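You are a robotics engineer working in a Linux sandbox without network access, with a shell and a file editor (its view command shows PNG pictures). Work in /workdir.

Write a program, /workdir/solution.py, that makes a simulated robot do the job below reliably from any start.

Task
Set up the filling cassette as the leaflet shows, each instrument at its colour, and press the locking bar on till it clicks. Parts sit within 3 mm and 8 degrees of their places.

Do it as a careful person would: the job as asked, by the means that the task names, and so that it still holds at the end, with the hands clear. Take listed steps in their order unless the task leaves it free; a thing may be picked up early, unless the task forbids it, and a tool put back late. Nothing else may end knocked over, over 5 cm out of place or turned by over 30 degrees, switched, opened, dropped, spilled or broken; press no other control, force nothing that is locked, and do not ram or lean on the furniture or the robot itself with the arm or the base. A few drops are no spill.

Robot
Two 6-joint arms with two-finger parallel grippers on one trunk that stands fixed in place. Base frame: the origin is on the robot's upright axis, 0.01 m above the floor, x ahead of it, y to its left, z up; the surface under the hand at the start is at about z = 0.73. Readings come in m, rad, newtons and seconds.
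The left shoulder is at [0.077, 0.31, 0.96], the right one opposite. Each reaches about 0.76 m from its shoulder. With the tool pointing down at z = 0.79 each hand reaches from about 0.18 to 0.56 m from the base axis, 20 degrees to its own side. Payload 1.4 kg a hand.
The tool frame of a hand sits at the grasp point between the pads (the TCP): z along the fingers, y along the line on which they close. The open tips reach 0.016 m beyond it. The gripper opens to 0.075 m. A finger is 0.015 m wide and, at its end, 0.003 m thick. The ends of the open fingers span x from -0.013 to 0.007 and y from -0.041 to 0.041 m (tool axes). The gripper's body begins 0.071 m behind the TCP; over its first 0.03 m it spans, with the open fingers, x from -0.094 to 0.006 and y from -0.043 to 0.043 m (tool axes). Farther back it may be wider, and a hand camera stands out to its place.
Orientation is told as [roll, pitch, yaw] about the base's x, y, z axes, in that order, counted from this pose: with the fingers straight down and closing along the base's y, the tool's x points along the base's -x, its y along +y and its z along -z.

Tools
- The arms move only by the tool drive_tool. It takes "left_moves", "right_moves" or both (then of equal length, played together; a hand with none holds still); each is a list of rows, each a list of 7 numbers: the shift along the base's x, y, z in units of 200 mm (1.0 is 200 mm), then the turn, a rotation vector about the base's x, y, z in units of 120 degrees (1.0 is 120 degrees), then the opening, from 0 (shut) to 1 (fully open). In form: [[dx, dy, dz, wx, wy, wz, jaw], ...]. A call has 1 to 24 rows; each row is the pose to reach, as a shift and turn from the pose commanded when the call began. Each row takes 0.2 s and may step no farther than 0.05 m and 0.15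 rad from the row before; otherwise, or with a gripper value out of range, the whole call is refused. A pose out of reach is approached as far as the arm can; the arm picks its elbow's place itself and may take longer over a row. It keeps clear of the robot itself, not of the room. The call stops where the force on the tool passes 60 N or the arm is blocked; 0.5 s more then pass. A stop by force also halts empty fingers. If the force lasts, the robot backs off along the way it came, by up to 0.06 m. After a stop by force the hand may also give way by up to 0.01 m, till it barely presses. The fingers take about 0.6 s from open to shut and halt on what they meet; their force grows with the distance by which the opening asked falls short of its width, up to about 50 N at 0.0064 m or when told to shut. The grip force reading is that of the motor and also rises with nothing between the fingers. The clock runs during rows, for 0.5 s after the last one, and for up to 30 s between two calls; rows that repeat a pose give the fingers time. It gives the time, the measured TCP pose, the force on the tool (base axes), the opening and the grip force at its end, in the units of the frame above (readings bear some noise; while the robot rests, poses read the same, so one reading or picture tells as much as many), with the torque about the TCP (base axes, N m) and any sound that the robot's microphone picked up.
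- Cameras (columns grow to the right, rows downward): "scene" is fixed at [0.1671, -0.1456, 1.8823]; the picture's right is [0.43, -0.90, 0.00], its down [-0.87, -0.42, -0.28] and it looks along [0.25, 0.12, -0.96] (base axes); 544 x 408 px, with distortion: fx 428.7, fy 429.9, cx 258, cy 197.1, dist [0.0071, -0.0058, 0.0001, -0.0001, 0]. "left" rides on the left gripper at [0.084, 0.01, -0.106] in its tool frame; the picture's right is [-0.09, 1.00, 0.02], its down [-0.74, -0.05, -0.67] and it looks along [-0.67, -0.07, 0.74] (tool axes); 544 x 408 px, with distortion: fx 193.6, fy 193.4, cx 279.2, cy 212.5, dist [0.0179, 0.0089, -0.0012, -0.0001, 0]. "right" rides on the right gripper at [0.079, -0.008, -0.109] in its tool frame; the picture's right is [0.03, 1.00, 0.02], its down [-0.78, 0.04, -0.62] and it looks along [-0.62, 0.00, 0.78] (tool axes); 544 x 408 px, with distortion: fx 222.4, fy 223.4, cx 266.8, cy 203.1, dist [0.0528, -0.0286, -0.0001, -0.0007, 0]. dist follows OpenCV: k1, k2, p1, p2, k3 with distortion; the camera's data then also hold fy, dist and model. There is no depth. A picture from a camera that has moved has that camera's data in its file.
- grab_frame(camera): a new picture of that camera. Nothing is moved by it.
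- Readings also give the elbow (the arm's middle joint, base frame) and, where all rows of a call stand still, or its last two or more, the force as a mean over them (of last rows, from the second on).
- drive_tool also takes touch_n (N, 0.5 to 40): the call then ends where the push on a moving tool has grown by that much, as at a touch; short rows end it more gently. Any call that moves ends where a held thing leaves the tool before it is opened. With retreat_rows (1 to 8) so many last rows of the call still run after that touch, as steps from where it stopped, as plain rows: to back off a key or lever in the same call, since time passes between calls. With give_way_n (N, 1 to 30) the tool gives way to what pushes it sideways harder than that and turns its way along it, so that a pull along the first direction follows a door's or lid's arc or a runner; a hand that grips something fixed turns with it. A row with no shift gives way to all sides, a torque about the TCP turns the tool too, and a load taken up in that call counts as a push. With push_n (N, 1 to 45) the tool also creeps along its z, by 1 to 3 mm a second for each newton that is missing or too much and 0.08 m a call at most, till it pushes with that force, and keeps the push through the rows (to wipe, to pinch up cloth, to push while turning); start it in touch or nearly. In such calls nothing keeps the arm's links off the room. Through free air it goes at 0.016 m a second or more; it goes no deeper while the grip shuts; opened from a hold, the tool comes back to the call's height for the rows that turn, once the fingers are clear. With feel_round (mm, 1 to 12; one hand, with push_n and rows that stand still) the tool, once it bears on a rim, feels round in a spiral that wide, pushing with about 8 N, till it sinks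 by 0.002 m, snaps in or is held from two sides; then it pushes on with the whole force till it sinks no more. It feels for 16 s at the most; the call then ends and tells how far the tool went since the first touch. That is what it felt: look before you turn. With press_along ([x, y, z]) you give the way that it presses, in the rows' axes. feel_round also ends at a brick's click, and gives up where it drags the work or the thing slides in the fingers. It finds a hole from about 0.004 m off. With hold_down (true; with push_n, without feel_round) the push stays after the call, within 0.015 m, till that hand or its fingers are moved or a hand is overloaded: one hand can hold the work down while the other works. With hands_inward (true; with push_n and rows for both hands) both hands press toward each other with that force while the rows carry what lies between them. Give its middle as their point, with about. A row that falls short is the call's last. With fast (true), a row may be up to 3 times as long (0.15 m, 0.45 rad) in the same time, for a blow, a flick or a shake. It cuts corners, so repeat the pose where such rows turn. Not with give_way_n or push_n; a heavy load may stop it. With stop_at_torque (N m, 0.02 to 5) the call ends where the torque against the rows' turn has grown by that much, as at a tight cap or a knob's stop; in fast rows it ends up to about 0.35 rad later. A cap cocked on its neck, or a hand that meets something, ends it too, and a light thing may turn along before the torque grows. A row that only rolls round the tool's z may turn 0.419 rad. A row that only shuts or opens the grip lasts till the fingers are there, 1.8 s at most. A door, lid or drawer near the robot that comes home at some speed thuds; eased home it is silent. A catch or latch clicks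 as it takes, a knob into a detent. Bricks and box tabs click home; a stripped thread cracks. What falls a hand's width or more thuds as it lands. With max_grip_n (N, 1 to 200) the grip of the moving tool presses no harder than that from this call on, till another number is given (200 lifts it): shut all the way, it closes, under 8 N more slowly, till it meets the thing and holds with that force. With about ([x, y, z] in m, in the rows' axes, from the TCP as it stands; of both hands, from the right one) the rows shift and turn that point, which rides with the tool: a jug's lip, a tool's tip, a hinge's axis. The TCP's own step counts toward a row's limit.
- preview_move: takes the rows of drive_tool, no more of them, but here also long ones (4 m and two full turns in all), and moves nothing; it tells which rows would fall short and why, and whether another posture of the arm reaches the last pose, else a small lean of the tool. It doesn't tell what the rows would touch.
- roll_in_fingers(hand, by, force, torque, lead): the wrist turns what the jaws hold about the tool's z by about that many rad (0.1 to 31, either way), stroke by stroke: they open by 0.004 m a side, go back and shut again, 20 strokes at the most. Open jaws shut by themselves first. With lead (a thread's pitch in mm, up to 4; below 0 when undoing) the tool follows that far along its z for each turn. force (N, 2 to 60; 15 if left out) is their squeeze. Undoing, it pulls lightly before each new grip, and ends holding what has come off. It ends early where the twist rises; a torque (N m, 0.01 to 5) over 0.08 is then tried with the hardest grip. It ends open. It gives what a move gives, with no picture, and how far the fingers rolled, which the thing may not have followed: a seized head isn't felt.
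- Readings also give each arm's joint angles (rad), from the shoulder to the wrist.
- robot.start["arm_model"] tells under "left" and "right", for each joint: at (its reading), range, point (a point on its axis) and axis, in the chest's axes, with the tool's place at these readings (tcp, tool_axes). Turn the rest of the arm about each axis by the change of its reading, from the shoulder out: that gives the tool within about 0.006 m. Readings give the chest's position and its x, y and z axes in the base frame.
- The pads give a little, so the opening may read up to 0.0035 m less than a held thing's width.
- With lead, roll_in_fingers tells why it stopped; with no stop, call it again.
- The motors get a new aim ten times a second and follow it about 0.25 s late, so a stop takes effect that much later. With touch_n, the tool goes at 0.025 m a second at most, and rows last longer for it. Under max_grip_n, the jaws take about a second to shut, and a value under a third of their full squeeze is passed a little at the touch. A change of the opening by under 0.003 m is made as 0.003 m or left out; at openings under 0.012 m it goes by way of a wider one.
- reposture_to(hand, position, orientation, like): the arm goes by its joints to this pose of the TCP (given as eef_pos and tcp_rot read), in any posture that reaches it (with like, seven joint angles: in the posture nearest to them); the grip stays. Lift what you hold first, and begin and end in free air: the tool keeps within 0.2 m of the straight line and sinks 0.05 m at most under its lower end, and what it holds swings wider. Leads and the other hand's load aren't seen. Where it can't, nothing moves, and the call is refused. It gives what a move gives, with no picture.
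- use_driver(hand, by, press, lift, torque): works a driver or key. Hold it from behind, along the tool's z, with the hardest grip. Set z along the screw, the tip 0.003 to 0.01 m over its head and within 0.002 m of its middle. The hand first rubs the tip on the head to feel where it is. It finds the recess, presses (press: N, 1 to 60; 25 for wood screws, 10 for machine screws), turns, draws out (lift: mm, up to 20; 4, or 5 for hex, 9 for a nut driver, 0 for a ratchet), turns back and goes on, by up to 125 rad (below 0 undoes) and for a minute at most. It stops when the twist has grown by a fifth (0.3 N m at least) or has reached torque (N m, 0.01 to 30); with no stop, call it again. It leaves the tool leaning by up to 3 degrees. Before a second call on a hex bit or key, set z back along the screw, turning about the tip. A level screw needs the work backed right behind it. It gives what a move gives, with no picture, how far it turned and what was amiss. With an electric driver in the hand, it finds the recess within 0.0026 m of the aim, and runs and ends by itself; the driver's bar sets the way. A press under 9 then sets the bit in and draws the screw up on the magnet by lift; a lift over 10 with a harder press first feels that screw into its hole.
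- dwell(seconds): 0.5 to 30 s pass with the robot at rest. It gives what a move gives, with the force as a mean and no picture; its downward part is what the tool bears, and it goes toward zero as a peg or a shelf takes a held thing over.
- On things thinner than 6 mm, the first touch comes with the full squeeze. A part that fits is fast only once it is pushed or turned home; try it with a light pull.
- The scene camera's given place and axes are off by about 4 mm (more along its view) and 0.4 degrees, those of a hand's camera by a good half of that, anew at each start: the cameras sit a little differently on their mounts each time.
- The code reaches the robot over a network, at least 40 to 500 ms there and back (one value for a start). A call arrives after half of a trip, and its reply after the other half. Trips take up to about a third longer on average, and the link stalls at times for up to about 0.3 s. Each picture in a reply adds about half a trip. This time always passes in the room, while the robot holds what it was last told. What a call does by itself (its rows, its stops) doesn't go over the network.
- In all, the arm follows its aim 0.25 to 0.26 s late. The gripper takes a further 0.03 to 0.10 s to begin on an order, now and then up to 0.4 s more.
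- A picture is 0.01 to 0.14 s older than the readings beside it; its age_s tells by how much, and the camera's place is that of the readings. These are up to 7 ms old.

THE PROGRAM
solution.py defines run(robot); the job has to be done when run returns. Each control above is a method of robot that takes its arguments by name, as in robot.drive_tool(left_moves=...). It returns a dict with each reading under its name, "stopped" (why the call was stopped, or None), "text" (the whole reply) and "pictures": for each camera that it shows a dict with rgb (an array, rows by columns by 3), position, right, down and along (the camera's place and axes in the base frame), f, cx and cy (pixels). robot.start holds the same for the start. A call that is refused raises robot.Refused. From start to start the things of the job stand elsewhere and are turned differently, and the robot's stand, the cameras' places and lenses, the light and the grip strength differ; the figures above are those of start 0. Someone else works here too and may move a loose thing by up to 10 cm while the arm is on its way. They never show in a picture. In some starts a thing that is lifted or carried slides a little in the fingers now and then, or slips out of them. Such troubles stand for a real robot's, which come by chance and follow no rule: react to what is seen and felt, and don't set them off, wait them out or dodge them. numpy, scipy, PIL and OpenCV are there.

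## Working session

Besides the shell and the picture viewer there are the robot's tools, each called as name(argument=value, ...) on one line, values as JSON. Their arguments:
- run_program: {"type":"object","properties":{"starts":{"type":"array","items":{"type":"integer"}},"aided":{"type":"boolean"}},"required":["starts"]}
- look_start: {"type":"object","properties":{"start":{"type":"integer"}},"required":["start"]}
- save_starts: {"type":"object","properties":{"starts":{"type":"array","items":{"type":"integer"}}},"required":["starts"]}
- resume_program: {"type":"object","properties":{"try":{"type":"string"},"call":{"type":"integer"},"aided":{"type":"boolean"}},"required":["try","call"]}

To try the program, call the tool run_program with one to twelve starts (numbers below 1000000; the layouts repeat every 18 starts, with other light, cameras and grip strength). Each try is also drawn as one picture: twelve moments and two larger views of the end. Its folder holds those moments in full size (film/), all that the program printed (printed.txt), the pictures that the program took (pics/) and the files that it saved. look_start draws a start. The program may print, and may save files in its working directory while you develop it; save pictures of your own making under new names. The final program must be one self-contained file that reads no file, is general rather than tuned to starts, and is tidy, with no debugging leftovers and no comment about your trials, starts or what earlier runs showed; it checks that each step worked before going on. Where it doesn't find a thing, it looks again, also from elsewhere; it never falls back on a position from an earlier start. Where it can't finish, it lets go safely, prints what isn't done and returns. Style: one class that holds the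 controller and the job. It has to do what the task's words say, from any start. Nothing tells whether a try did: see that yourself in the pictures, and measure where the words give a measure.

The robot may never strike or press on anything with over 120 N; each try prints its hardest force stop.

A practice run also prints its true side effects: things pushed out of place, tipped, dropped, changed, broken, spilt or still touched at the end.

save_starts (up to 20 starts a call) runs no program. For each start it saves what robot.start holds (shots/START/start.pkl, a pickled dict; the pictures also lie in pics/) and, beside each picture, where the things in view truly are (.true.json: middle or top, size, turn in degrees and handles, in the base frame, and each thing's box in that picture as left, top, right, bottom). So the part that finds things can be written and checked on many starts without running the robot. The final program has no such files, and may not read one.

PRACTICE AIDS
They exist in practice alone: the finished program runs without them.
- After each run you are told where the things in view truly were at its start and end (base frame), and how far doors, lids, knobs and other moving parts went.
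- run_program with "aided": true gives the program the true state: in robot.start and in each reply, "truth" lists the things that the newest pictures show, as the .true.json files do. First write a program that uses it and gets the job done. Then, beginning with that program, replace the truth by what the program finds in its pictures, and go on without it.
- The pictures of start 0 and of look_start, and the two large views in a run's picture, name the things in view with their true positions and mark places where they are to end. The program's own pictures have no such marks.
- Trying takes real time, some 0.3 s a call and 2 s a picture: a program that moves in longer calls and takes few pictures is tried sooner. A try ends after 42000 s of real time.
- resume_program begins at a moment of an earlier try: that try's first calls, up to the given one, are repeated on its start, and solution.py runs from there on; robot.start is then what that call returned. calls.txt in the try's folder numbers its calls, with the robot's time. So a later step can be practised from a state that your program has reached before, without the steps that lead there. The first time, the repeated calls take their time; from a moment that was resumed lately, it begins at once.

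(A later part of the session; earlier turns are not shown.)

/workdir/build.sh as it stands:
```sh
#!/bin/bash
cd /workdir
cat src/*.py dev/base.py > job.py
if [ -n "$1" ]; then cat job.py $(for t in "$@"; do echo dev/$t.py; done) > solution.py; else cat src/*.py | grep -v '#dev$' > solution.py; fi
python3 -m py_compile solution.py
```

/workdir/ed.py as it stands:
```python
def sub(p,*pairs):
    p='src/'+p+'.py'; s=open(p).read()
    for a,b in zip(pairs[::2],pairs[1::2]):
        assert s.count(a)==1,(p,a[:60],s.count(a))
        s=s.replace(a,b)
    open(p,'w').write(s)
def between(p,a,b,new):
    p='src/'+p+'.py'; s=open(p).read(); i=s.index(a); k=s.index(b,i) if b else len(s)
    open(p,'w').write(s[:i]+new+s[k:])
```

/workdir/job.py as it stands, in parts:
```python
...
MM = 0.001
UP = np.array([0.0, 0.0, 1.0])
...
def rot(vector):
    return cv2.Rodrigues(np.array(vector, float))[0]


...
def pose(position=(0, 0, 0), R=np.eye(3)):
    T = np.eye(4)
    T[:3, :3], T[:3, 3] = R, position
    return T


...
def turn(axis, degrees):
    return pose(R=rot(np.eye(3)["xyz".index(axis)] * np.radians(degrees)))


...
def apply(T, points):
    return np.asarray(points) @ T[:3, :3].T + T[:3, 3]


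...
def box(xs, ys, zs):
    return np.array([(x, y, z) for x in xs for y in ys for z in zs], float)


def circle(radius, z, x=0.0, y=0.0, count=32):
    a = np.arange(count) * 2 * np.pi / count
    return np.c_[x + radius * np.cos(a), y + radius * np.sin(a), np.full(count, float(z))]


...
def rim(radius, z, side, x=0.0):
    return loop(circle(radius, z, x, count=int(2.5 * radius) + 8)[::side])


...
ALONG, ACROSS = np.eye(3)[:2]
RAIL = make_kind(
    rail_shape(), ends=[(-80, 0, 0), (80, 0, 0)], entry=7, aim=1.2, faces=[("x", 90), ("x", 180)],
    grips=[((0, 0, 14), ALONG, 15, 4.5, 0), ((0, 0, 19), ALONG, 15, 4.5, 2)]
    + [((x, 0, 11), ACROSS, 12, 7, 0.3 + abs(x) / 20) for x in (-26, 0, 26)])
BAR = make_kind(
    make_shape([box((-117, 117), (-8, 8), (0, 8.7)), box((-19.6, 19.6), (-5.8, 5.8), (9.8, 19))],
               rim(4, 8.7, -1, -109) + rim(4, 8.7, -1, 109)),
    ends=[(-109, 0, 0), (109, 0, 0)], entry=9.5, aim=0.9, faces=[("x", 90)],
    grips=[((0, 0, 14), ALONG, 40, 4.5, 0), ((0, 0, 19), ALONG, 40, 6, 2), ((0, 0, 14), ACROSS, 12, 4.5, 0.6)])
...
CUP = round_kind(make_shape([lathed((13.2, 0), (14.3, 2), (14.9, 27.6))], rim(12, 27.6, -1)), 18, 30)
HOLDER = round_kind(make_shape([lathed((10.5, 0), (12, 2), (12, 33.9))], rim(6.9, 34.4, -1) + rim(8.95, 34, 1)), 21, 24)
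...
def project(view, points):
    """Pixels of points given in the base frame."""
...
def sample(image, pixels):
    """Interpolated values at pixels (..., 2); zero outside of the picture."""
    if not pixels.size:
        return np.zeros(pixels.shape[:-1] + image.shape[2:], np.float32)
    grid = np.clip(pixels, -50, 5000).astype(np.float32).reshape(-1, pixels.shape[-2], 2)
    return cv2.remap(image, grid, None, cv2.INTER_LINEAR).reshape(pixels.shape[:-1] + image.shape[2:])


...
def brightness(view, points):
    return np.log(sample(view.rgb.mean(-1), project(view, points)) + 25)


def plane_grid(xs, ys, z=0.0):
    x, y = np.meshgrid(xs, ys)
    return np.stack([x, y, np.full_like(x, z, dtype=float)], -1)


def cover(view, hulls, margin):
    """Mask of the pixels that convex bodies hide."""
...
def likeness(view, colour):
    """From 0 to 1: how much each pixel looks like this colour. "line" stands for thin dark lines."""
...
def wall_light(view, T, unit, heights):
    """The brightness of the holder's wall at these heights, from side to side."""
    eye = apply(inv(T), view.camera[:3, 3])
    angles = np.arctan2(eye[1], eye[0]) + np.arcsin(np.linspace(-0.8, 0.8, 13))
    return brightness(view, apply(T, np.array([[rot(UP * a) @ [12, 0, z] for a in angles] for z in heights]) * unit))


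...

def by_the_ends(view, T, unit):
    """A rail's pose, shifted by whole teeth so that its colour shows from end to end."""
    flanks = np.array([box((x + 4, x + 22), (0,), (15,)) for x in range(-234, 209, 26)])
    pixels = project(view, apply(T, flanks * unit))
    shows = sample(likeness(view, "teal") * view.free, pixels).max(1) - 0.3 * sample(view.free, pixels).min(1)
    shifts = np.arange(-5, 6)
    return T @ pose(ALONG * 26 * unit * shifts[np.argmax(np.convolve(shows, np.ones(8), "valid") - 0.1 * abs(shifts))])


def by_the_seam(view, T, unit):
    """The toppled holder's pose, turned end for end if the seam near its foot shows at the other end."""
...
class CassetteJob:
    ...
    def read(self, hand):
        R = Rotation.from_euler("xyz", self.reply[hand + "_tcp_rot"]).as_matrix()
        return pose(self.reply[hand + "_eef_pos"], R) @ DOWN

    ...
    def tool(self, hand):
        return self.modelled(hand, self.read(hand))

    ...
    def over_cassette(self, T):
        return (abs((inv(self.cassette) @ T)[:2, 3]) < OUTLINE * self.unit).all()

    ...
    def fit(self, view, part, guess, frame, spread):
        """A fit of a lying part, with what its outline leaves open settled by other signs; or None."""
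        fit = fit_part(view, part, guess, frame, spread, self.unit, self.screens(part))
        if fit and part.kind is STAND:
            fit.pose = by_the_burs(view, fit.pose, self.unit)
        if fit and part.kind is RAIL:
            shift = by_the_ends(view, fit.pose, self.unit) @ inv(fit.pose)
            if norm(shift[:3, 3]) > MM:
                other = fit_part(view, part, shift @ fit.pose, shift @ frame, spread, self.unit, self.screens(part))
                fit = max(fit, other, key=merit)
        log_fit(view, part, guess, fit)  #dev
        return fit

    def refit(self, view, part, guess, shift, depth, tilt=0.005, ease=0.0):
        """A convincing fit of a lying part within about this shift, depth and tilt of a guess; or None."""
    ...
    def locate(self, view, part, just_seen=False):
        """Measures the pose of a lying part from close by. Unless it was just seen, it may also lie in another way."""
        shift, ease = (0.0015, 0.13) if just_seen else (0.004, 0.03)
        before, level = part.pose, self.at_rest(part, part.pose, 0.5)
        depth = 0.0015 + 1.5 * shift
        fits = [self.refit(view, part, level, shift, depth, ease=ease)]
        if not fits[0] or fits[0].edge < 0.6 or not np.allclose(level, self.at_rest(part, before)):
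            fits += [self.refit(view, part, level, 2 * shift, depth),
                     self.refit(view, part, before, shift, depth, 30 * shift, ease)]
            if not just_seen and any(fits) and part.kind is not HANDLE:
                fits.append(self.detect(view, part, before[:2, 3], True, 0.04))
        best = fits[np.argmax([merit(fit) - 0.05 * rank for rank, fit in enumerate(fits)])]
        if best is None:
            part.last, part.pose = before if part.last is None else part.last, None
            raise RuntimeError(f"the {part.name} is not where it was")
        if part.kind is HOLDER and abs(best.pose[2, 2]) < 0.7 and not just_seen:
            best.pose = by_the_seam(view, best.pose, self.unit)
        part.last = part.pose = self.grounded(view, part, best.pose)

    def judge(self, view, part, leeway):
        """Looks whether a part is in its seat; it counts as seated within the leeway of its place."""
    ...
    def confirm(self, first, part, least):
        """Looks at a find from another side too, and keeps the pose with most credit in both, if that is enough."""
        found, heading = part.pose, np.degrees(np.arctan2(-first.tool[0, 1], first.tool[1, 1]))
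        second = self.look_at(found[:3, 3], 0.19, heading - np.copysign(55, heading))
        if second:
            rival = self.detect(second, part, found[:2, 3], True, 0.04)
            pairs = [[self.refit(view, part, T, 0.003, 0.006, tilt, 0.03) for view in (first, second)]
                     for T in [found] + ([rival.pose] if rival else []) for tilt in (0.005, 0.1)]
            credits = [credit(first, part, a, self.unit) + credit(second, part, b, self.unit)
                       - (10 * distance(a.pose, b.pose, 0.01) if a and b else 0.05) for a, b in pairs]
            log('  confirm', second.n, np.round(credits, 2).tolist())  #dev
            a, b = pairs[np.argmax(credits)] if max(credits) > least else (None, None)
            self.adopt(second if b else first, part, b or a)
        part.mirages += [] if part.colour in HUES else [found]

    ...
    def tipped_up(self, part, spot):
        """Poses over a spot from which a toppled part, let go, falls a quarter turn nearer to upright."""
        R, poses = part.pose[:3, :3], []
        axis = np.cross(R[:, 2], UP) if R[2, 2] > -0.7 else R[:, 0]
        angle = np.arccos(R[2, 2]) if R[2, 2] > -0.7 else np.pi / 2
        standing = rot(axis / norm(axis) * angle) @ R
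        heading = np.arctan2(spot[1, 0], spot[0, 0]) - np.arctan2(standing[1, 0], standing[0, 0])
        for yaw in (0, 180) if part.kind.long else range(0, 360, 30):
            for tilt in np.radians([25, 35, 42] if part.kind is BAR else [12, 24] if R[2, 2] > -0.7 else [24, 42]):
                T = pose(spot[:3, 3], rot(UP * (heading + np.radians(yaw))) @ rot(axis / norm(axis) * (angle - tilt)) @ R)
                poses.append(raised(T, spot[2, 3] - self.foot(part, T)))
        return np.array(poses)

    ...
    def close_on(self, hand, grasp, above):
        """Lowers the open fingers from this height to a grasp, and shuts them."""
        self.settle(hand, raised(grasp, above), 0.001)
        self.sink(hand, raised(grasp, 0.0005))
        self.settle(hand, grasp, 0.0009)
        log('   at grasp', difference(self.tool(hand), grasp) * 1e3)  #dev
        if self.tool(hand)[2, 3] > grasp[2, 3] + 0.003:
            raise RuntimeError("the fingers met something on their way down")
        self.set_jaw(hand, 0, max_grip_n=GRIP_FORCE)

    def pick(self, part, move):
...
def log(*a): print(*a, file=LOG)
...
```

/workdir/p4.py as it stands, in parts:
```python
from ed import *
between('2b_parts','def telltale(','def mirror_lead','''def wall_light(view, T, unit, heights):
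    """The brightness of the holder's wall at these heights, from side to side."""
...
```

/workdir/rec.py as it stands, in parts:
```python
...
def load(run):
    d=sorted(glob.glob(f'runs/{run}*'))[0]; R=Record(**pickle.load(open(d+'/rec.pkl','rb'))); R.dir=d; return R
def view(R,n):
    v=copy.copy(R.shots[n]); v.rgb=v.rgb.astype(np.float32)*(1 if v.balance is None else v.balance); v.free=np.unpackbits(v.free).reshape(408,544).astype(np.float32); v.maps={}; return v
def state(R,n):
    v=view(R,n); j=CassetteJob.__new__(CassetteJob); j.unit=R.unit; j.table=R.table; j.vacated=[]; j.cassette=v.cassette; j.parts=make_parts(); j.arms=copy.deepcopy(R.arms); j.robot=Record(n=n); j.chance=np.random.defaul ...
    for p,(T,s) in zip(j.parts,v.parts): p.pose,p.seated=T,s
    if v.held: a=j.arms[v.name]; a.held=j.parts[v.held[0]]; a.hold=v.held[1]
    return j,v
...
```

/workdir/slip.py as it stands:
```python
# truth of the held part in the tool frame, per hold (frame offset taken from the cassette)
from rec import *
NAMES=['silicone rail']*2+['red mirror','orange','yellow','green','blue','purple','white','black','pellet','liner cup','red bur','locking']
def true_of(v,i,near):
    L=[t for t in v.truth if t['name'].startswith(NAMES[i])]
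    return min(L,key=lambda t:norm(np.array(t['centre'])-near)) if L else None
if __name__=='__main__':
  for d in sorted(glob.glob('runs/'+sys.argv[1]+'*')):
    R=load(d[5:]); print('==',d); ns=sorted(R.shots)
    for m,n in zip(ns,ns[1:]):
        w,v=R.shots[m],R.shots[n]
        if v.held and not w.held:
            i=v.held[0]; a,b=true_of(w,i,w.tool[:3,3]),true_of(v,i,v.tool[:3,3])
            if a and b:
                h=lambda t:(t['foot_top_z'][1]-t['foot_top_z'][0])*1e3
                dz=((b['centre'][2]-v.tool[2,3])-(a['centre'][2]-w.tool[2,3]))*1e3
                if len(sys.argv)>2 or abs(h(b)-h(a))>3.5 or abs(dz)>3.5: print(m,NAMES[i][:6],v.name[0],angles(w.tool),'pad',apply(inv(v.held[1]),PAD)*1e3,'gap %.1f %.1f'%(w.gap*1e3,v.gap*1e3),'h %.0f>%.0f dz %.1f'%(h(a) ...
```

View /workdir/v/a.png

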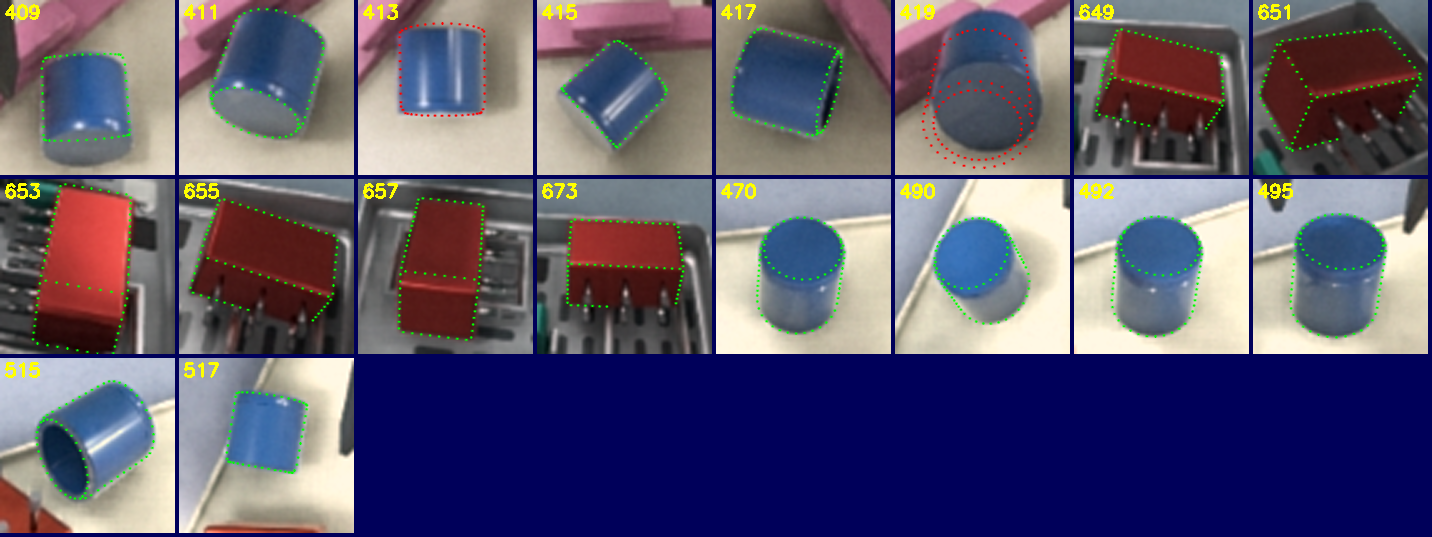

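```bash
cd /workdir; cat > p7.py <<'EOF'
from ed import *
between('2b_parts','def by_the_ends(',None,'''def by_the_ends(view, part, T, unit):
    """A long part's pose, shifted so that its colour shows from end to end; a rail's by whole teeth."""
    step, heights = (26, (15,)) if part.kind is RAIL else (3, (2, 4))
    count, spare = round(2 * part.kind.shape.corners.max() / step), 80 // step
    starts = (np.arange(count + 2 * spare) - spare - count / 2) * step
    cells = np.array([box((x + 0.15 * step, x + 0.85 * step), (0,), heights) for x in starts])
    pixels = project(view, apply(T, cells * unit))
    shows = sample(likeness(view, part.colour) * view.free, pixels).max(1) - 0.3 * sample(view.free, pixels).min(1)
    shifts = np.arange(-spare, spare + 1)
    best = np.argmax(np.convolve(shows, np.ones(count), "valid") - 0.1 * abs(shifts))
    return T @ pose(ALONG * step * unit * shifts[best])


def end_for_end(part, T, unit):
    return T @ pose(UP * part.kind.shape.corners.max() * unit) @ turn("x", 180)


def right_way_round(view, part, T, unit):
    """A round part's pose, turned end for end if the cup's dark mouth or the seam at the holder's foot says so."""
    if part.kind is HOLDER:
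        depths = []
        for heights in (np.arange(1.5, 8, 0.5), np.arange(26.5, 33, 0.5)):
            light = wall_light(view, T, unit, heights).mean(1)
            depths.append((np.minimum(light[:-6], light[6:]) - light[3:-3]).max())
        wrong = abs(T[2, 2]) < 0.7 and depths[1] > max(depths[0], 0) + 0.015
    else:
        eye = apply(inv(T), view.camera[:3, 3]) / unit - UP * 14
        blue = cover(view, [apply(T, CUP.shape.corners * unit)], 0) * view.free * likeness(view, part.colour) > 0.5
        pixels = project(view, apply(T, circle(5, 14 + np.copysign(14, eye[2])) * unit))
        if abs(eye[2]) - 14 < 0.22 * norm(eye) or blue.sum() < 30 or sample(view.free, pixels).min() < 0.99:
            return T
        shine = np.median(sample(view.rgb[..., 1], pixels)) / np.percentile(view.rgb[blue, 1], 90)
        view.shine = shine  #dev
        wrong = shine > 0.7 if eye[2] > 0 else shine < 0.5
    return end_for_end(part, T, unit) if wrong else T


def by_the_burs(view, T, unit):
    """The bur stand's pose, turned so that its burs stand on the face that they mark, and not on a plain one."""
    rows = np.array([plane_grid(np.arange(-4, 5), np.arange(-7, 8, 2), 24.5) + ALONG * y for y in (-13, 0, 13)])
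    middle = pose(UP * 12.4 * unit)
    poses, scores = [T @ middle @ turn("y", angle) @ inv(middle) for angle in (0, 90, 180, 270)], []
    view.marks = []  #dev
    for option in poses:
        points = apply(option, rows[..., [1, 0, 2]] * unit)
        sight = view.camera[:3, 3] - points.mean((0, 1, 2))
        seen = sight @ option[:3, 2] > 0.2 * norm(sight) and sample(view.free, project(view, points)).min() > 0.99
        marks = np.ptp(brightness(view, points), axis=-1).mean(-1).min()
        view.marks.append((seen, marks))  #dev
        scores.append(seen * (marks - 0.08) - (option[2, 2] < -0.7))
    return poses[np.argmax(scores + np.eye(4)[0] * 0.02)]
''')
sub('3b_job','''        if fit and part.kind is RAIL:
            shift = by_the_ends(view, fit.pose, self.unit) @ inv(fit.pose)
            if norm(shift[:3, 3]) > MM:''','''        if fit and len(part.turns) > 2:
            fit.pose = right_way_round(view, part, fit.pose, self.unit)
        if fit and part.kind.long:
            shift = by_the_ends(view, part, fit.pose, self.unit) @ inv(fit.pose)
            if norm(shift[:3, 3]) > 4 * MM:''',
'''        if part.kind is HOLDER and abs(best.pose[2, 2]) < 0.7 and not just_seen:
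            best.pose = by_the_seam(view, best.pose, self.unit)
''','''        if len(part.turns) > 2 and best.pose[:2, 2] @ before[:2, 2] < -0.4:
            best.pose = right_way_round(view, part, end_for_end(part, best.pose, self.unit), self.unit)
''','''            pairs = [[self.refit(view, part, T, 0.003, 0.006, tilt, 0.03) for view in (first, second)]
                     for T in [found] + ([rival.pose] if rival else []) for tilt in (0.005, 0.1)]
''','''            pairs = []
            for T in (found, rival.pose) if rival else (found,):
                for tilt in (0.005, 0.1):
                    fit = self.refit(first, part, T, 0.003, 0.006, tilt, 0.03)
                    pairs.append((fit, self.refit(second, part, fit.pose if fit else T, 0.003, 0.006, tilt, 0.03)))
''','''        for yaw in (0, 180) if part.kind.long else range(0, 360, 30):
            for tilt in np.radians([25, 35, 42] if part.kind is BAR else [12, 24] if R[2, 2] > -0.7 else [24, 42]):
                T = pose(spot[:3, 3], rot(UP * (heading + np.radians(yaw))) @ rot(axis / norm(axis) * (angle - tilt)) @ R)
''','''        falls_easily = part.kind is BAR or part.kind is RAIL and R[2, 2] < -0.7
        for yaw in heading + np.radians((0, 180) if part.kind.long else range(0, 360, 30)):
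            for tilt in np.radians([25, 35, 42] if falls_easily else [12, 24]):
                T = pose(spot[:3, 3], rot(UP * yaw) @ rot(axis / norm(axis) * (angle - tilt)) @ R)
''')
sub('3c_job','''        if self.tool(hand)[2, 3] > grasp[2, 3] + 0.003:
''','''        if self.tool(hand)[2, 3] > grasp[2, 3] + 0.003:
            if not self.over_cassette(grasp):
                self.shift(hand, np.r_[grasp[:2, 1] * self.chance.choice([-0.012, 0.012]), 0, 0, 0, 0])
''','''to a grasp, and shuts them."""''','''to a grasp, and shuts them.

        A finger that comes down on a tray's rim is drawn aside, so that it rakes the part away from the rim.
        """''')
EOF
python3 p7.py; ./build.sh full drop; cat > w9.py <<'EOF'
from slip import *
from multiprocessing import Pool
cv2.setNumThreads(1)
def one(d):
    R=load(d[5:]); L=open(d+'/log.txt').read(); ns=sorted(R.shots); out=[]
    for n,m in zip(ns,ns[1:]):
        for i,key in ((11,'liner'),(12,'bur')):
            T=R.shots[m].parts[i][0]
            if 'fit %d %s'%(n,key) not in L or T is None or R.shots[n].held or R.shots[m].held: continue
            j,v=state(R,n); t=true_of(v,i,0); p=j.parts[i]
            if not t or norm(apply(T,UP*.013)-t['centre'])>.022: continue
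            if i==11:
                v.shine=None; right_way_round(v,p,T,j.unit)
                if v.shine is not None: out.append(('cup%d'%round(t['tilt']/90),v.shine,d[5:],n))
            else:
                T2=by_the_burs(v,T,j.unit); out.append(('ok%d'%round(t['tilt']/90),float(abs(T2[2,2]-np.cos(np.radians(t['tilt'])))<.5),d[5:],n))
                if t['tilt']<20 and T[2,2]>.9: out+=[('top' if k==0 else 'side',x,d[5:],n) for k,(s,x) in enumerate(v.marks) if s]
                else: out+=[('lying',x,d[5:],n) for k,(s,x) in enumerate(v.marks) if s]
    return out
with Pool(2) as P: r=sum(P.map(one,sorted(glob.glob('runs/01[678]*')),1),[])
np.set_printoptions(precision=2)
for k in sorted({x[0] for x in r}): a=sorted(x[1:] for x in r if x[0]==k); print(k,len(a),np.percentile([x[0] for x in a],[0,2,10,20,30,40,50,60,70,80,90,98,100]),a[0][1:],a[-1][1:])
print([x[2:] for x in r if x[0][:2]=='ok' and not x[1]][:12])
EOF
OMP_NUM_THREADS=1 python3 w9.py | sed 's/0\././g; s/  */ /g'
```

```text
cup0 184 [.12 .15 .19 .21 .22 .23 .25 .26 .28 .3 .32 .34 .38] ('016_start39', 37) ('017_start21', 444)
cup1 25 [.17 .17 .2 .25 .3 .35 .45 .57 .84 .99 1.1 1.3 1.31] ('018_start38', 476) ('018_start21', 411)
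cup2 39 [.63 .65 .75 .78 .81 .84 .88 .92 .93 .95 .96 .98 .98] ('017_start19', 515) ('018_start23', 490)
lying 112 [.02 .02 .03 .04 .04 .05 .05 .08 .17 .22 .31 .45 .52] ('018_start22', 517) ('018_start28', 762)
ok0 184 [. . 1. 1. 1. 1. 1. 1. 1. 1. 1. 1. 1.] ('016_start38', 370) ('018_start38', 436)
ok1 71 [. .4 1. 1. 1. 1. 1. 1. 1. 1. 1. 1. 1. ] ('017_start19', 628) ('018_start38', 1113)
side 103 [.01 .02 .02 .02 .02 .03 .03 .04 .04 .05 .06 .08 .09] ('016_start41', 346) ('016_start46', 513)
top 173 [.03 .05 .13 .18 .21 .23 .24 .26 .29 .33 .39 .46 .56] ('016_start38', 370) ('016_start46', 488)
[('016_start38', 370), ('016_start40', 37), ('016_start40', 524), ('017_start19', 628), ('017_start38', 490), ('018_start20', 610), ('018_start20', 622), ('018_start28', 759), ('018_start38', 246), ('018_start38', 434)]
```

```bash
cd /workdir; cat > p8.py <<'EOF'
from ed import *
sub('2b_parts','shine > 0.7 if eye[2] > 0 else shine < 0.5','shine > 0.56 if eye[2] > 0 else shine < 0.46')
between('2b_parts','def by_the_burs(',None,'''def burs_show(view, T, unit):
    """How plainly the burs show where this pose of their stand puts them: as dark lines, and as marks on its top."""
    sight = view.camera[:3, 3] - apply(T, UP * 24.5 * unit)
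    aside = np.cross(T[:3, 2], sight)
    burs = apply(T, box((-5, 5), (-14, 0, 14), range(25, 38, 2)) * unit)
    pixels = project(view, burs + aside / norm(aside) * unit * [[[-2.5]], [[0]], [[2.5]]])
    left, bur, right = np.log(sample(view.rgb[..., 0], pixels) + 25)
    top = apply(T, box(range(-7, 8, 2), np.linspace(-17, 17, 33), (24.5,)).reshape(8, 3, 11, 3) * unit)
    seen = sight @ T[:3, 2] > 0.2 * norm(sight) and sample(view.free, project(view, top)).min() > 0.99
    marks = np.ptp(brightness(view, top), axis=-1).mean(0).min()
    return max(np.mean(np.minimum(left, right) - bur), 0) + seen * (marks - 0.085)


def by_the_burs(view, T, unit):
    """The bur stand's pose, turned so that its burs are on the face where they show."""
    middle = pose(UP * 12.4 * unit)
    poses = [T @ middle @ turn("y", angle) @ inv(middle) for angle in (0, 90, 180, 270)]
    return max(poses, key=lambda P: burs_show(view, P, unit) + 0.06 * (P is poses[0]) - (P[2, 2] < -0.7))
''')
EOF
python3 p8.py; ./build.sh full drop; sed -i "/'top' if k==0/d; /out+=\[('lying'/d" w9.py; OMP_NUM_THREADS=1 python3 w9.py | sed 's/0\././g; s/  */ /g' | tail -3;  cat > w10.py <<'EOF'
from rec import *
import job; job.LOG=None
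R=load('018_start38')
for n in (296,1034,1183):
    j,v=state(R,n); j.judge(v,j.parts[6],.0015)
EOF
python3 w10.py | grep JUDGE
```

```text
ok0 184 [. 1. 1. 1. 1. 1. 1. 1. 1. 1. 1. 1. 1.] ('017_start38', 490) ('018_start38', 436)
ok1 71 [. . . . 1. 1. 1. 1. 1. 1. 1. 1. 1.] ('017_start19', 628) ('018_start38', 1111)
[('017_start19', 628), ('017_start21', 535), ('017_start38', 490), ('018_start21', 458), ('018_start24', 802), ('018_start24', 804), ('018_start24', 821), ('018_start24', 827), ('018_start24', 829), ('018_start24', 846), ('018_start24', 848), ('018_start28', 530)]
  JUDGE 296 blue instrument False [-30.3  -0.1   0. ] 0.38
  JUDGE 1034 blue instrument False [-29.9   0.6   0. ] 0.44
  JUDGE 1183 blue instrument False [-27.1  -2.    0. ] 0.45
```

```bash
cd /workdir && ls && cat build.sh && wc -l src/*.py && cat src/2b_parts.py
```

```text
__pycache__
a1.pkl
a1.py
a2.py
a3.py
b1.pkl
b1.py
b10.py
b11.py
b12.npy
b12.py
b13.py
b14.py
b2.py
b3.py
b3_0.pkl
b3_1.pkl
b3_10.pkl
b3_11.pkl
b3_12.pkl
b3_13.pkl
b3_2.pkl
b3_3.pkl
b3_4.pkl
b3_5.pkl
b3_6.pkl
b3_7.pkl
b3_8.pkl
b3_9.pkl
b4.py
b5.py
b6.py
b7.py
b8.py
b9.npy
b9.py
brief.py
build.sh
c1.py
c2.pkl
c2.py
cal1.pkl
cal16.pkl
cal7.pkl
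cam.py
cas0.py
cr.py
dev
drops.py
e1.py
e10.py
e11.py
e12.py
e13.py
e14.py
e15.py
e16.py
e17.py
e18.py
e19.py
e2.py
e20.py
e21.py
e22.pkl
e22.py
e23.py
e24.py
e25.py
e26.py
e27.py
e28.py
e29.pkl
e29.py
e3.py
e30.py
e4.npy
e4.py
e5.py
e6.py
e7.py
e8.npy
e8.py
e9.py
ed.py
fin.py
g1.pkl
g1.py
g2.py
g3.py
h1.pkl
h1.py
h2.out
h2.pkl
h2.py
h3.pkl
h3.py
h4.py
h5.py
h6.py
job.py
k1.py
k2.py
kin.py
m1.py
m2.py
m3.py
m4.pkl
m4.py
m5.py
m6.py
moved.py
p1.py
p2.py
p3.py
p4.py
p5.py
p6.py
p7.py
p8.py
pics
rec.py
runs
seg.sh
shots
show.py
side.py
slip.py
solution.py
src
src_v2
src_v3
src_v4
src_v5
start0
t1.py
t2.py
t3.py
t4.py
tab.py
tab.txt
tomo.py
v
w1.py
w10.py
w2.py
w3.py
w4.py
w5.py
w6.py
w7.py
w8.py
w9.py
xp.py
z.py
#!/bin/bash
cd /workdir
cat src/*.py dev/base.py > job.py
if [ -n "$1" ]; then cat job.py $(for t in "$@"; do echo dev/$t.py; done) > solution.py; else cat src/*.py | grep -v '#dev$' > solution.py; fi
python3 -m py_compile solution.py
   165 src/1a_geo.py
   176 src/1b_shapes.py
   211 src/2a_vis.py
   347 src/2b_parts.py
    76 src/2c_plan.py
   239 src/3a_job.py
   356 src/3b_job.py
   333 src/3c_job.py
  1903 total


# ---------------------------------------------------------------- finding parts

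def hidden(shape, eye, points):
    """Whether the body lies between the eye and each point, all in the body's frame."""
    result = np.zeros(len(points), bool)
    for planes in shape.planes:
        near, far = points @ planes[:, :3].T + planes[:, 3] + 0.15, planes[:, :3] @ eye + planes[:, 3]
        crossing = near / (near - far + 1e-9)
        enter = np.where(near > 0, np.where(far > 0, 2, crossing), 0).max(1)
        leave = np.where((near <= 0) & (far > 0), crossing, 1).min(1)
        result |= enter < leave
    return result


def outline(view, shape, T, unit, others):
    """The points on a body's edges that the camera sees. Normals point out of the body's colour."""
    sight = apply(inv(T), view.camera[:3, 3]) / unit - shape.points
    sight /= norm(sight, axis=1, keepdims=True)
    left, right = (sight * shape.left).sum(1), (sight * shape.right).sum(1)
    bend = (shape.left * shape.right).sum(1)
    border = np.where(bend > 0.99995, left > 0.35, (left > 0) != (right > 0))
    index = np.flatnonzero(border | ((bend < 0.75) & (np.minimum(left, right) > 0.12)))
    index = index[~hidden(shape, apply(inv(T), view.camera[:3, 3]) / unit, shape.points[index])]
    points = apply(T, shape.points[index] * unit)
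    pixels = project(view, points)
    along = project(view, points + shape.steps[index] @ T[:3, :3].T * unit) - pixels
    lengths = norm(along, axis=1) + 1e-6
    normals = along[:, ::-1] * [-1, 1] * (np.where(left[index] > 0, 1, -1) / lengths)[:, None]
    seen = (sample(view.free, pixels[:, None] + normals[:, None] * [[-2], [2]]).min(1) > 0.99)
    seen &= apply(inv(view.camera), points)[:, 2] > 0.02
    for other in others:
        if norm(other.pose[:3, 3] - T[:3, 3]) < 0.17:
            back = inv(other.pose)
            seen &= ~hidden(other.kind.shape, apply(back, view.camera[:3, 3]) / unit, apply(back, points) / unit)
    return Record(points=points[seen], pixels=pixels[seen], normals=normals[seen], border=border[index][seen],
                  drawn=bend[index][seen] > 0.99995, weights=np.minimum(lengths[seen] / 3, 1),
                  share=lengths[seen].sum() / (lengths.sum() + 1e-9))


def pixel_slopes(view, edges, frame, spread):
    """How the edge points' pixels move when the body makes each of the spread's moves."""
    moves = [frame @ twist(step) @ inv(frame) for step in spread * 0.01]
    return np.stack([project(view, apply(move, edges.points)) - edges.pixels for move in moves], -1) * 100


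def gradients(image, sigma):
    smooth = blur(image, sigma)
    return cv2.Sobel(smooth, -1, 1, 0, ksize=1) / 2, cv2.Sobel(smooth, -1, 0, 1, ksize=1) / 2


def edge_tensor(view, sigma):
    """Strength and direction of the picture's edges, above their local mean."""
    if sigma not in view.maps:
        gx, gy = gradients(np.log(view.rgb + 25), 0.6)
        tensor = np.stack([(gx * gx).mean(-1), (gx * gy).mean(-1), (gy * gy).mean(-1)], -1)
        strength = np.sqrt(tensor[..., :1] + tensor[..., 2:])
        tensor *= view.free[..., None] / ((strength + 0.01) * (strength + 0.08))
        view.maps[sigma] = blur(tensor, 0.7 * sigma) - blur(tensor, 3 * sigma)
    return view.maps[sigma]


def search_edges(view, edges, slopes, colour, start, width, sigma):
    """Random search for the move, in spreads, that lays the outline on the picture's edges and colour."""
    rng = np.random.default_rng(0)
    across = (slopes * edges.normals[..., None]).sum(1)
    leverage = (across @ inv(across.T * edges.weights @ across + 20 * np.eye(6)) * across).sum(1)
    importance = np.cumsum(edges.weights * (leverage + 1e-9) ** 0.7)
    chosen = np.searchsorted(importance, (np.arange(200) + 0.5) / 200 * importance[-1])
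    nx, ny = edges.normals[chosen].T
    outward = -2.5 * sigma * edges.tinted[chosen]
    factors = np.stack([nx * nx, 2 * nx * ny, ny * ny], -1) * 2, np.stack([nx * outward, ny * outward], -1)
    images = edge_tensor(view, sigma), np.stack(gradients(likeness(view, colour), sigma), -1) * view.free[..., None]
    tries = rng.normal(size=(1500, 6)) @ width
    tries[0] = 0
    for _ in range(4):
        pixels = edges.pixels[chosen] + np.einsum("ijk,nk->nij", slopes[chosen], tries, optimize=True)
        score = sum(sample(image, pixels).reshape(len(tries), -1) @ factor.ravel() / len(chosen)
                    for image, factor in zip(images, factors))
        best = tries[np.argsort(0.008 * ((start + tries) ** 2).sum(1) - score)[:25]]
        jitter = rng.multivariate_normal(np.zeros(6), np.cov(best.T) / 2, 500)
        tries = np.vstack([best, best[rng.integers(25, size=500)] + jitter])
    return tries[0]


def match_edges(view, edges):
    """For each edge point: how far along its normal the picture's edge lies, in pixels, and its strength."""
    steps = np.arange(-6, 7) / 2
    tangents = edges.normals[:, ::-1] * [1, -1]
    profile = sum(sample(view.rgb, (edges.pixels + side * tangents)[:, None] + steps[:, None] * edges.normals[:, None])
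                  for side in (-1, 0, 1)) / 3
    slope = norm(profile[:, 2:] - profile[:, :-2], axis=-1) / (profile.mean((1, 2))[:, None] + 25)
    peaks = (slope[:, 1:-1] >= slope[:, :-2]) & (slope[:, 1:-1] > slope[:, 2:])
    best = (peaks * slope[:, 1:-1] * np.exp(-steps[2:-2] ** 2 / 3)).argmax(1)
    rows = np.arange(len(best))
    offsets = steps[best + 2] + peak_offset(slope[rows, best], slope[rows, best + 1], slope[rows, best + 2]) / 2
    strength = peaks[rows, best] * slope[rows, best + 1]
    return np.clip(offsets, -3, 3), strength ** 2 / (strength ** 2 + 0.1 ** 2)


def agreement(offsets, strength):
    return strength * np.exp(-(offsets / 0.8) ** 2)


def solve_edges(edges, across, offsets, strength, start):
    """The move, in spreads, that fits the matched edges; the outline may also be a little fat or thin."""
    A, step = np.c_[across, 0.15 * edges.border], np.zeros(7)
    for scale in (1.0, 0.6, 0.4, 0.4):
        weights = edges.weights * strength / (1 + ((offsets - A @ step) / scale) ** 2) / 0.6 ** 2
        step = np.linalg.solve(A.T * weights @ A + np.eye(7), A.T * weights @ offsets - np.r_[start, 0])
    return step[:6]


def fit_part(view, part, guess, frame, spread, unit, others=()):
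    """The part's pose near a guess, or None. The spread's six rows are the guess's likely errors in the frame."""
    total, width = np.zeros(6), np.eye(6)
    for sigma in (4, 2, 1, 0, 0, 0):
        T = frame @ twist(total @ spread) @ inv(frame) @ guess
        edges = outline(view, part.kind.shape, T, unit, others)
        if edges.weights.sum() < 12:
            return None
        edges.tinted = edges.drawn if part.kind is HOLDER else edges.border
        slopes = pixel_slopes(view, edges, frame, spread)
        across = (slopes * edges.normals[..., None]).sum(1)
        stiffness = across.T @ across / len(across)
        if not sigma:
            offsets, strength = match_edges(view, edges)
            total += solve_edges(edges, across, offsets, strength, total)
        elif np.trace(stiffness) > sigma ** 2:
            total += search_edges(view, edges, slopes, part.colour, total, width, sigma)
            width = np.linalg.cholesky(inv(np.eye(6) + stiffness / (0.4 * sigma) ** 2)).T
    inner, outer = sample(likeness(view, part.colour), edges.pixels + edges.normals * [[[-1]], [[1]]])
    if part.kind is HOLDER:
        wall = outline(view, PLAIN_WALL, T, unit, others)
        fill = 1 - (wall.weights @ match_edges(view, wall)[1] + 1) / (wall.weights.sum() + 8)
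        tint = np.average((inner - outer) * edges.tinted, weights=edges.weights) / 2 + fill - 0.8
    else:
        body = cover(view, [apply(T, piece * unit) for piece in part.kind.shape.pieces], 0) * view.free
        fill = (body * likeness(view, part.colour)).sum() / (body.sum() + 1)
        tint = np.average(inner - outer, weights=edges.weights * edges.tinted + 1e-9)
    return Record(pose=frame @ twist(total @ spread) @ inv(frame) @ guess, edges=edges, share=edges.share,
                  edge=np.average(agreement(offsets, strength), weights=edges.weights), tint=tint, fill=fill)


def track_cassette(view, guess, shift, unit, others):
    """The cassette's pose close to a guess, or None. As the slots repeat, patches and rims have to fit best there."""
    fit = fit_part(view, PATTERN, guess, view.tool, np.diag([shift] * 3 + [2.5 * shift] * 3), unit, others)
    if fit is None or fit.edge < 0.42:
        return None
    points = apply(inv(fit.pose), fit.edges.points) / unit
    unique = (points[:, 2] > 1) | (abs(points[:, 1]) > 70)
    points, normals, weights = points[unique], fit.edges.normals[unique], fit.edges.weights[unique]
    scores = []
    for step in box((0, -10, 10, -20, 20, -30, 30), (0, -20, 20), (0,)):
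        edges = Record(pixels=project(view, apply(fit.pose, (points + step) * unit)), normals=normals)
        scores.append(weights @ agreement(*match_edges(view, edges)) / (weights.sum() + 5))
    bonus = 0.04 if norm(difference(fit.pose, guess)[:2]) < 0.005 else 0.0
    return fit.pose if scores[0] + bonus > max(0.3, *scores[1:]) else None


def merit(fit):
    return fit.edge + fit.tint if fit else -1.0


def convincing(part, fit, ease=0.0):
    """Whether a fit shows the part's edges and its colour; the ease counts as so much more of its edges."""
    if fit is None:
        return False
    edge = fit.edge + ease
    if part.colour in HUES:
        return fit.fill > 0.2 and edge > 0.25 and fit.fill + edge + fit.tint > 1.05 - ease
    if part.kind is HOLDER:
        return edge > 0.28 and fit.fill + 0.4 * edge > 0.9 and edge + fit.tint > 0.42
    return edge > 0.36 and fit.tint > 0.07 - ease / 4 and edge + fit.tint > 0.52


def resting(kind, rest, unit):
    """The pose of a part that lies this way with its middle over the origin."""
    corners = apply(rest, kind.shape.corners) * unit
    middle = (corners.min(0) + corners.max(0)) / 2
    return pose(-np.r_[middle[:2], corners[:, 2].min()]) @ rest


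def either_side(image, pixels, axis):
    return np.array([np.roll(image, side * pixels, axis) for side in (-1, 1)])


def blob_peaks(view, part, lying, middle, unit):
    """Scored poses around a place on a support at which a small part's colour shows."""
    grid = plane_grid(*[np.arange(-110, 111) * 0.002] * 2) + middle
    colour = sample(likeness(view, part.colour) * view.free, project(view, grid + UP * 14 * unit))
    score = blur(colour, 5) - blur(colour, 15)
    for v, u in np.argwhere((score == cv2.dilate(score, np.ones((9, 9)))) & (score > max(0.1, score.max() / 2))):
        for yaw in range(0, 180, 30):
            yield score[v, u], pose(grid[v, u]) @ turn("z", yaw) @ lying


def stripe_peaks(view, part, lying, middle, unit):
    """The same for a long part. An instrument also shows by its flanks and its two rows of rings."""
    corners = apply(lying, part.kind.shape.corners * unit)
    length, width = (2 * corners.max(0)[:2] / MM).astype(int)
    grid = plane_grid(*[np.arange(-220, 221) * MM] * 2)
    layers = sample(np.stack([likeness(view, part.colour) * view.free, np.log(view.rgb.mean(-1) + 25)], -1),
                    project(view, grid + middle + UP * 0.55 * corners[:, 2].max()))
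    for yaw in range(0, 180, 3):
        colour, light = cv2.split(cv2.warpAffine(layers, cv2.getRotationMatrix2D((220, 220), yaw, 1), (441, 441)))
        beside = either_side(cv2.blur(colour, (length, 3)), width // 2 + 3, 0).max(0)
        score = cv2.blur(colour, (length, width - 2)) - 0.5 * beside
        if part.kind is HANDLE:
            rings, flanks = np.tanh(25 * np.abs(gradients(light, 0.5)))
            score += either_side(cv2.blur(flanks - rings, (length, 3)), width // 2, 0).min(0)
            score += either_side(cv2.blur(rings, (15, 5)), length // 4, 1).min(0) - cv2.blur(rings, (31, 5))
        peaks = (score == cv2.dilate(score, np.ones((15, 15)))) & (score > max(0.15, 0.7 * score.max()))
        for v, u in np.argwhere(peaks):
            yield score[v, u], pose(middle) @ turn("z", yaw) @ pose(grid[v, u]) @ lying


def edge_peaks(view, part, lying, middle, unit):
    """The same for bare steel, which shows by edges on its outline and by none across its wall."""
    shifts = plane_grid(*[np.arange(-10, 10) * 0.002] * 2).reshape(-1, 1, 3)
    for tile in plane_grid(*[np.arange(-3, 4) * 0.04] * 2).reshape(-1, 3):
        for yaw in range(0, 1 if lying[2, 2] > 0.9 else 360, 18):
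            T = pose(middle + tile) @ turn("z", yaw) @ lying
            responses = []
            for shape in (part.kind.shape, PLAIN_WALL):
                edges = outline(view, shape, T, unit, ())
                (nx, ny), weights = edges.normals[::2].T, edges.weights[::2]
                tensor = sample(edge_tensor(view, 1.5), project(view, edges.points[::2] + shifts))
                response = (tensor * np.c_[nx * nx - ny * ny / 2, 3 * nx * ny, ny * ny - nx * nx / 2]).sum(-1)
                responses.append(np.tanh(10 * np.maximum(response, 0)) @ weights / (weights.sum() + 5))
            score = responses[0] - responses[1]
            if score.max() > 0.2:
                yield score.max(), pose(shifts[score.argmax(), 0]) @ T


def part_candidates(view, part, rest, middle, unit):
    """A few different poses at which a part may lie in this way around a place on a support, best first."""
    lying, kept, axis = resting(part.kind, rest, unit), [], 2 if len(part.turns) > 2 else 1
    reach = abs(part.kind.shape.corners).max(0) * unit * 0.5 + 0.008
    peaks = edge_peaks if part.kind is HOLDER else stripe_peaks if part.kind.long else blob_peaks
    for _, T in sorted(peaks(view, part, lying, middle, unit), key=lambda peak: -peak[0]):
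        twins = [other for other in kept if (abs((inv(other) @ T)[:3, 3]) < reach).all()
                 and (part.kind.long or abs(other[:3, axis] @ T[:3, axis]) > 0.9)]
        if not twins and len(kept) < (4 if part.kind.long else 9):
            kept.append(T)
    return kept if abs(rest[2, 2]) > 0.9 else kept + [T @ inv(lying) @ turn("z", 180) @ lying for T in kept]


def wall_light(view, T, unit, heights):
    """The brightness of the holder's wall at these heights, from side to side."""
    eye = apply(inv(T), view.camera[:3, 3])
    angles = np.arctan2(eye[1], eye[0]) + np.arcsin(np.linspace(-0.8, 0.8, 13))
    return brightness(view, apply(T, np.array([[rot(UP * a) @ [12, 0, z] for a in angles] for z in heights]) * unit))


def telltale(view, part, fit, unit):
    """How plainly a part without a hue shows its rings or, the holder, the shading of its round wall; 1 is plain."""
    if part.kind is HOLDER:
        wall = wall_light(view, fit.pose, unit, np.arange(8, 27, 1.5))
        profile = np.median(wall, axis=0)
        shading = np.median(abs(np.diff(profile))) - 0.3 * abs(wall - profile).mean()
        return max(shading / (0.018 if abs(fit.pose[2, 2]) > 0.7 else 0.05), (fit.tint - fit.fill + 0.8) / 0.1, 0)
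    eye = apply(inv(fit.pose), view.camera[:3, 3]) * [0, 1, 1]
    lines = np.array([[rot(ALONG * angle) @ eye * 5 / norm(eye) + np.outer(np.arange(18, 34, 0.5), side * ALONG)
                       for angle in (-0.5, 0, 0.5)] for side in (-1, 1)])
    power = abs(np.fft.rfft(brightness(view, apply(fit.pose, lines * unit)).mean(1))) ** 2
    return 2 * (power[:, 4] / (power[:, 2:].sum(1) + 0.02)).max()


def credit(view, part, fit, unit):
    """Above zero for a fit that is likelier the part than something that only looks like it."""
    if fit is None:
        return -0.3
    stance = (0.2 * (part.kind is HOLDER), 0.2, 0.1)[round(fit.pose[2, 2])]
    signs = 1 if part.colour in HUES else min(telltale(view, part, fit, unit), 1)
    return merit(fit) + stance + 0.35 * signs - (1.2 if part.colour in COLOURS[6:] else 1.0)


def mirror_lead(view, T, unit):
    """How much more a round, plain head shows at the +x end of the mirror's handle than at the other."""
    strengths = []
    for x in (72.5, -72.5):
        points = apply(T, np.array([circle(radius, 0, x) for radius in np.arange(0.5, 13)]) * unit)
        seen = sample(view.free, project(view, points)).min(0) > 0.99
        if seen.mean() < 0.6:
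            return 0.0
        steps = abs(np.diff(brightness(view, points), axis=0))[:, seen]
        strengths.append(np.median(steps[6:].max(0)) - 1.2 * np.median(steps[:6].max(0)))
    return strengths[0] - strengths[1]


def by_the_ends(view, part, T, unit):
    """A long part's pose, shifted so that its colour shows from end to end; a rail's by whole teeth."""
    step, heights = (26, (15,)) if part.kind is RAIL else (3, (2, 4))
    count, spare = round(2 * part.kind.shape.corners.max() / step), 80 // step
    starts = (np.arange(count + 2 * spare) - spare - count / 2) * step
    cells = np.array([box((x + 0.15 * step, x + 0.85 * step), (0,), heights) for x in starts])
    pixels = project(view, apply(T, cells * unit))
    shows = sample(likeness(view, part.colour) * view.free, pixels).max(1) - 0.3 * sample(view.free, pixels).min(1)
    shifts = np.arange(-spare, spare + 1)
    best = np.argmax(np.convolve(shows, np.ones(count), "valid") - 0.1 * abs(shifts))
    return T @ pose(ALONG * step * unit * shifts[best])


def end_for_end(part, T, unit):
    return T @ pose(UP * part.kind.shape.corners.max() * unit) @ turn("x", 180)


def right_way_round(view, part, T, unit):
    """A round part's pose, turned end for end if the cup's dark mouth or the seam at the holder's foot says so."""
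    if part.kind is HOLDER:
        depths = []
        for heights in (np.arange(1.5, 8, 0.5), np.arange(26.5, 33, 0.5)):
            light = wall_light(view, T, unit, heights).mean(1)
            depths.append((np.minimum(light[:-6], light[6:]) - light[3:-3]).max())
        wrong = abs(T[2, 2]) < 0.7 and depths[1] > max(depths[0], 0) + 0.015
    else:
        eye = apply(inv(T), view.camera[:3, 3]) / unit - UP * 14
        blue = cover(view, [apply(T, CUP.shape.corners * unit)], 0) * view.free * likeness(view, part.colour) > 0.5
        pixels = project(view, apply(T, circle(5, 14 + np.copysign(14, eye[2])) * unit))
        if abs(eye[2]) - 14 < 0.22 * norm(eye) or blue.sum() < 30 or sample(view.free, pixels).min() < 0.99:
            return T
        shine = np.median(sample(view.rgb[..., 1], pixels)) / np.percentile(view.rgb[blue, 1], 90)
        view.shine = shine  #dev
        wrong = shine > 0.56 if eye[2] > 0 else shine < 0.46
    return end_for_end(part, T, unit) if wrong else T


def burs_show(view, T, unit):
    """How plainly the burs show where this pose of their stand puts them: as dark lines, and as marks on its top."""
    sight = view.camera[:3, 3] - apply(T, UP * 24.5 * unit)
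    aside = np.cross(T[:3, 2], sight)
    burs = apply(T, box((-5, 5), (-14, 0, 14), range(25, 38, 2)) * unit)
    pixels = project(view, burs + aside / norm(aside) * unit * [[[-2.5]], [[0]], [[2.5]]])
    left, bur, right = np.log(sample(view.rgb[..., 0], pixels) + 25)
    top = apply(T, box(range(-7, 8, 2), np.linspace(-17, 17, 33), (24.5,)).reshape(8, 3, 11, 3) * unit)
    seen = sight @ T[:3, 2] > 0.2 * norm(sight) and sample(view.free, project(view, top)).min() > 0.99
    marks = np.ptp(brightness(view, top), axis=-1).mean(0).min()
    return max(np.mean(np.minimum(left, right) - bur), 0) + seen * (marks - 0.085)


def by_the_burs(view, T, unit):
    """The bur stand's pose, turned so that its burs are on the face where they show."""
    middle = pose(UP * 12.4 * unit)
    poses = [T @ middle @ turn("y", angle) @ inv(middle) for angle in (0, 90, 180, 270)]
    return max(poses, key=lambda P: burs_show(view, P, unit) + 0.06 * (P is poses[0]) - (P[2, 2] < -0.7))
```

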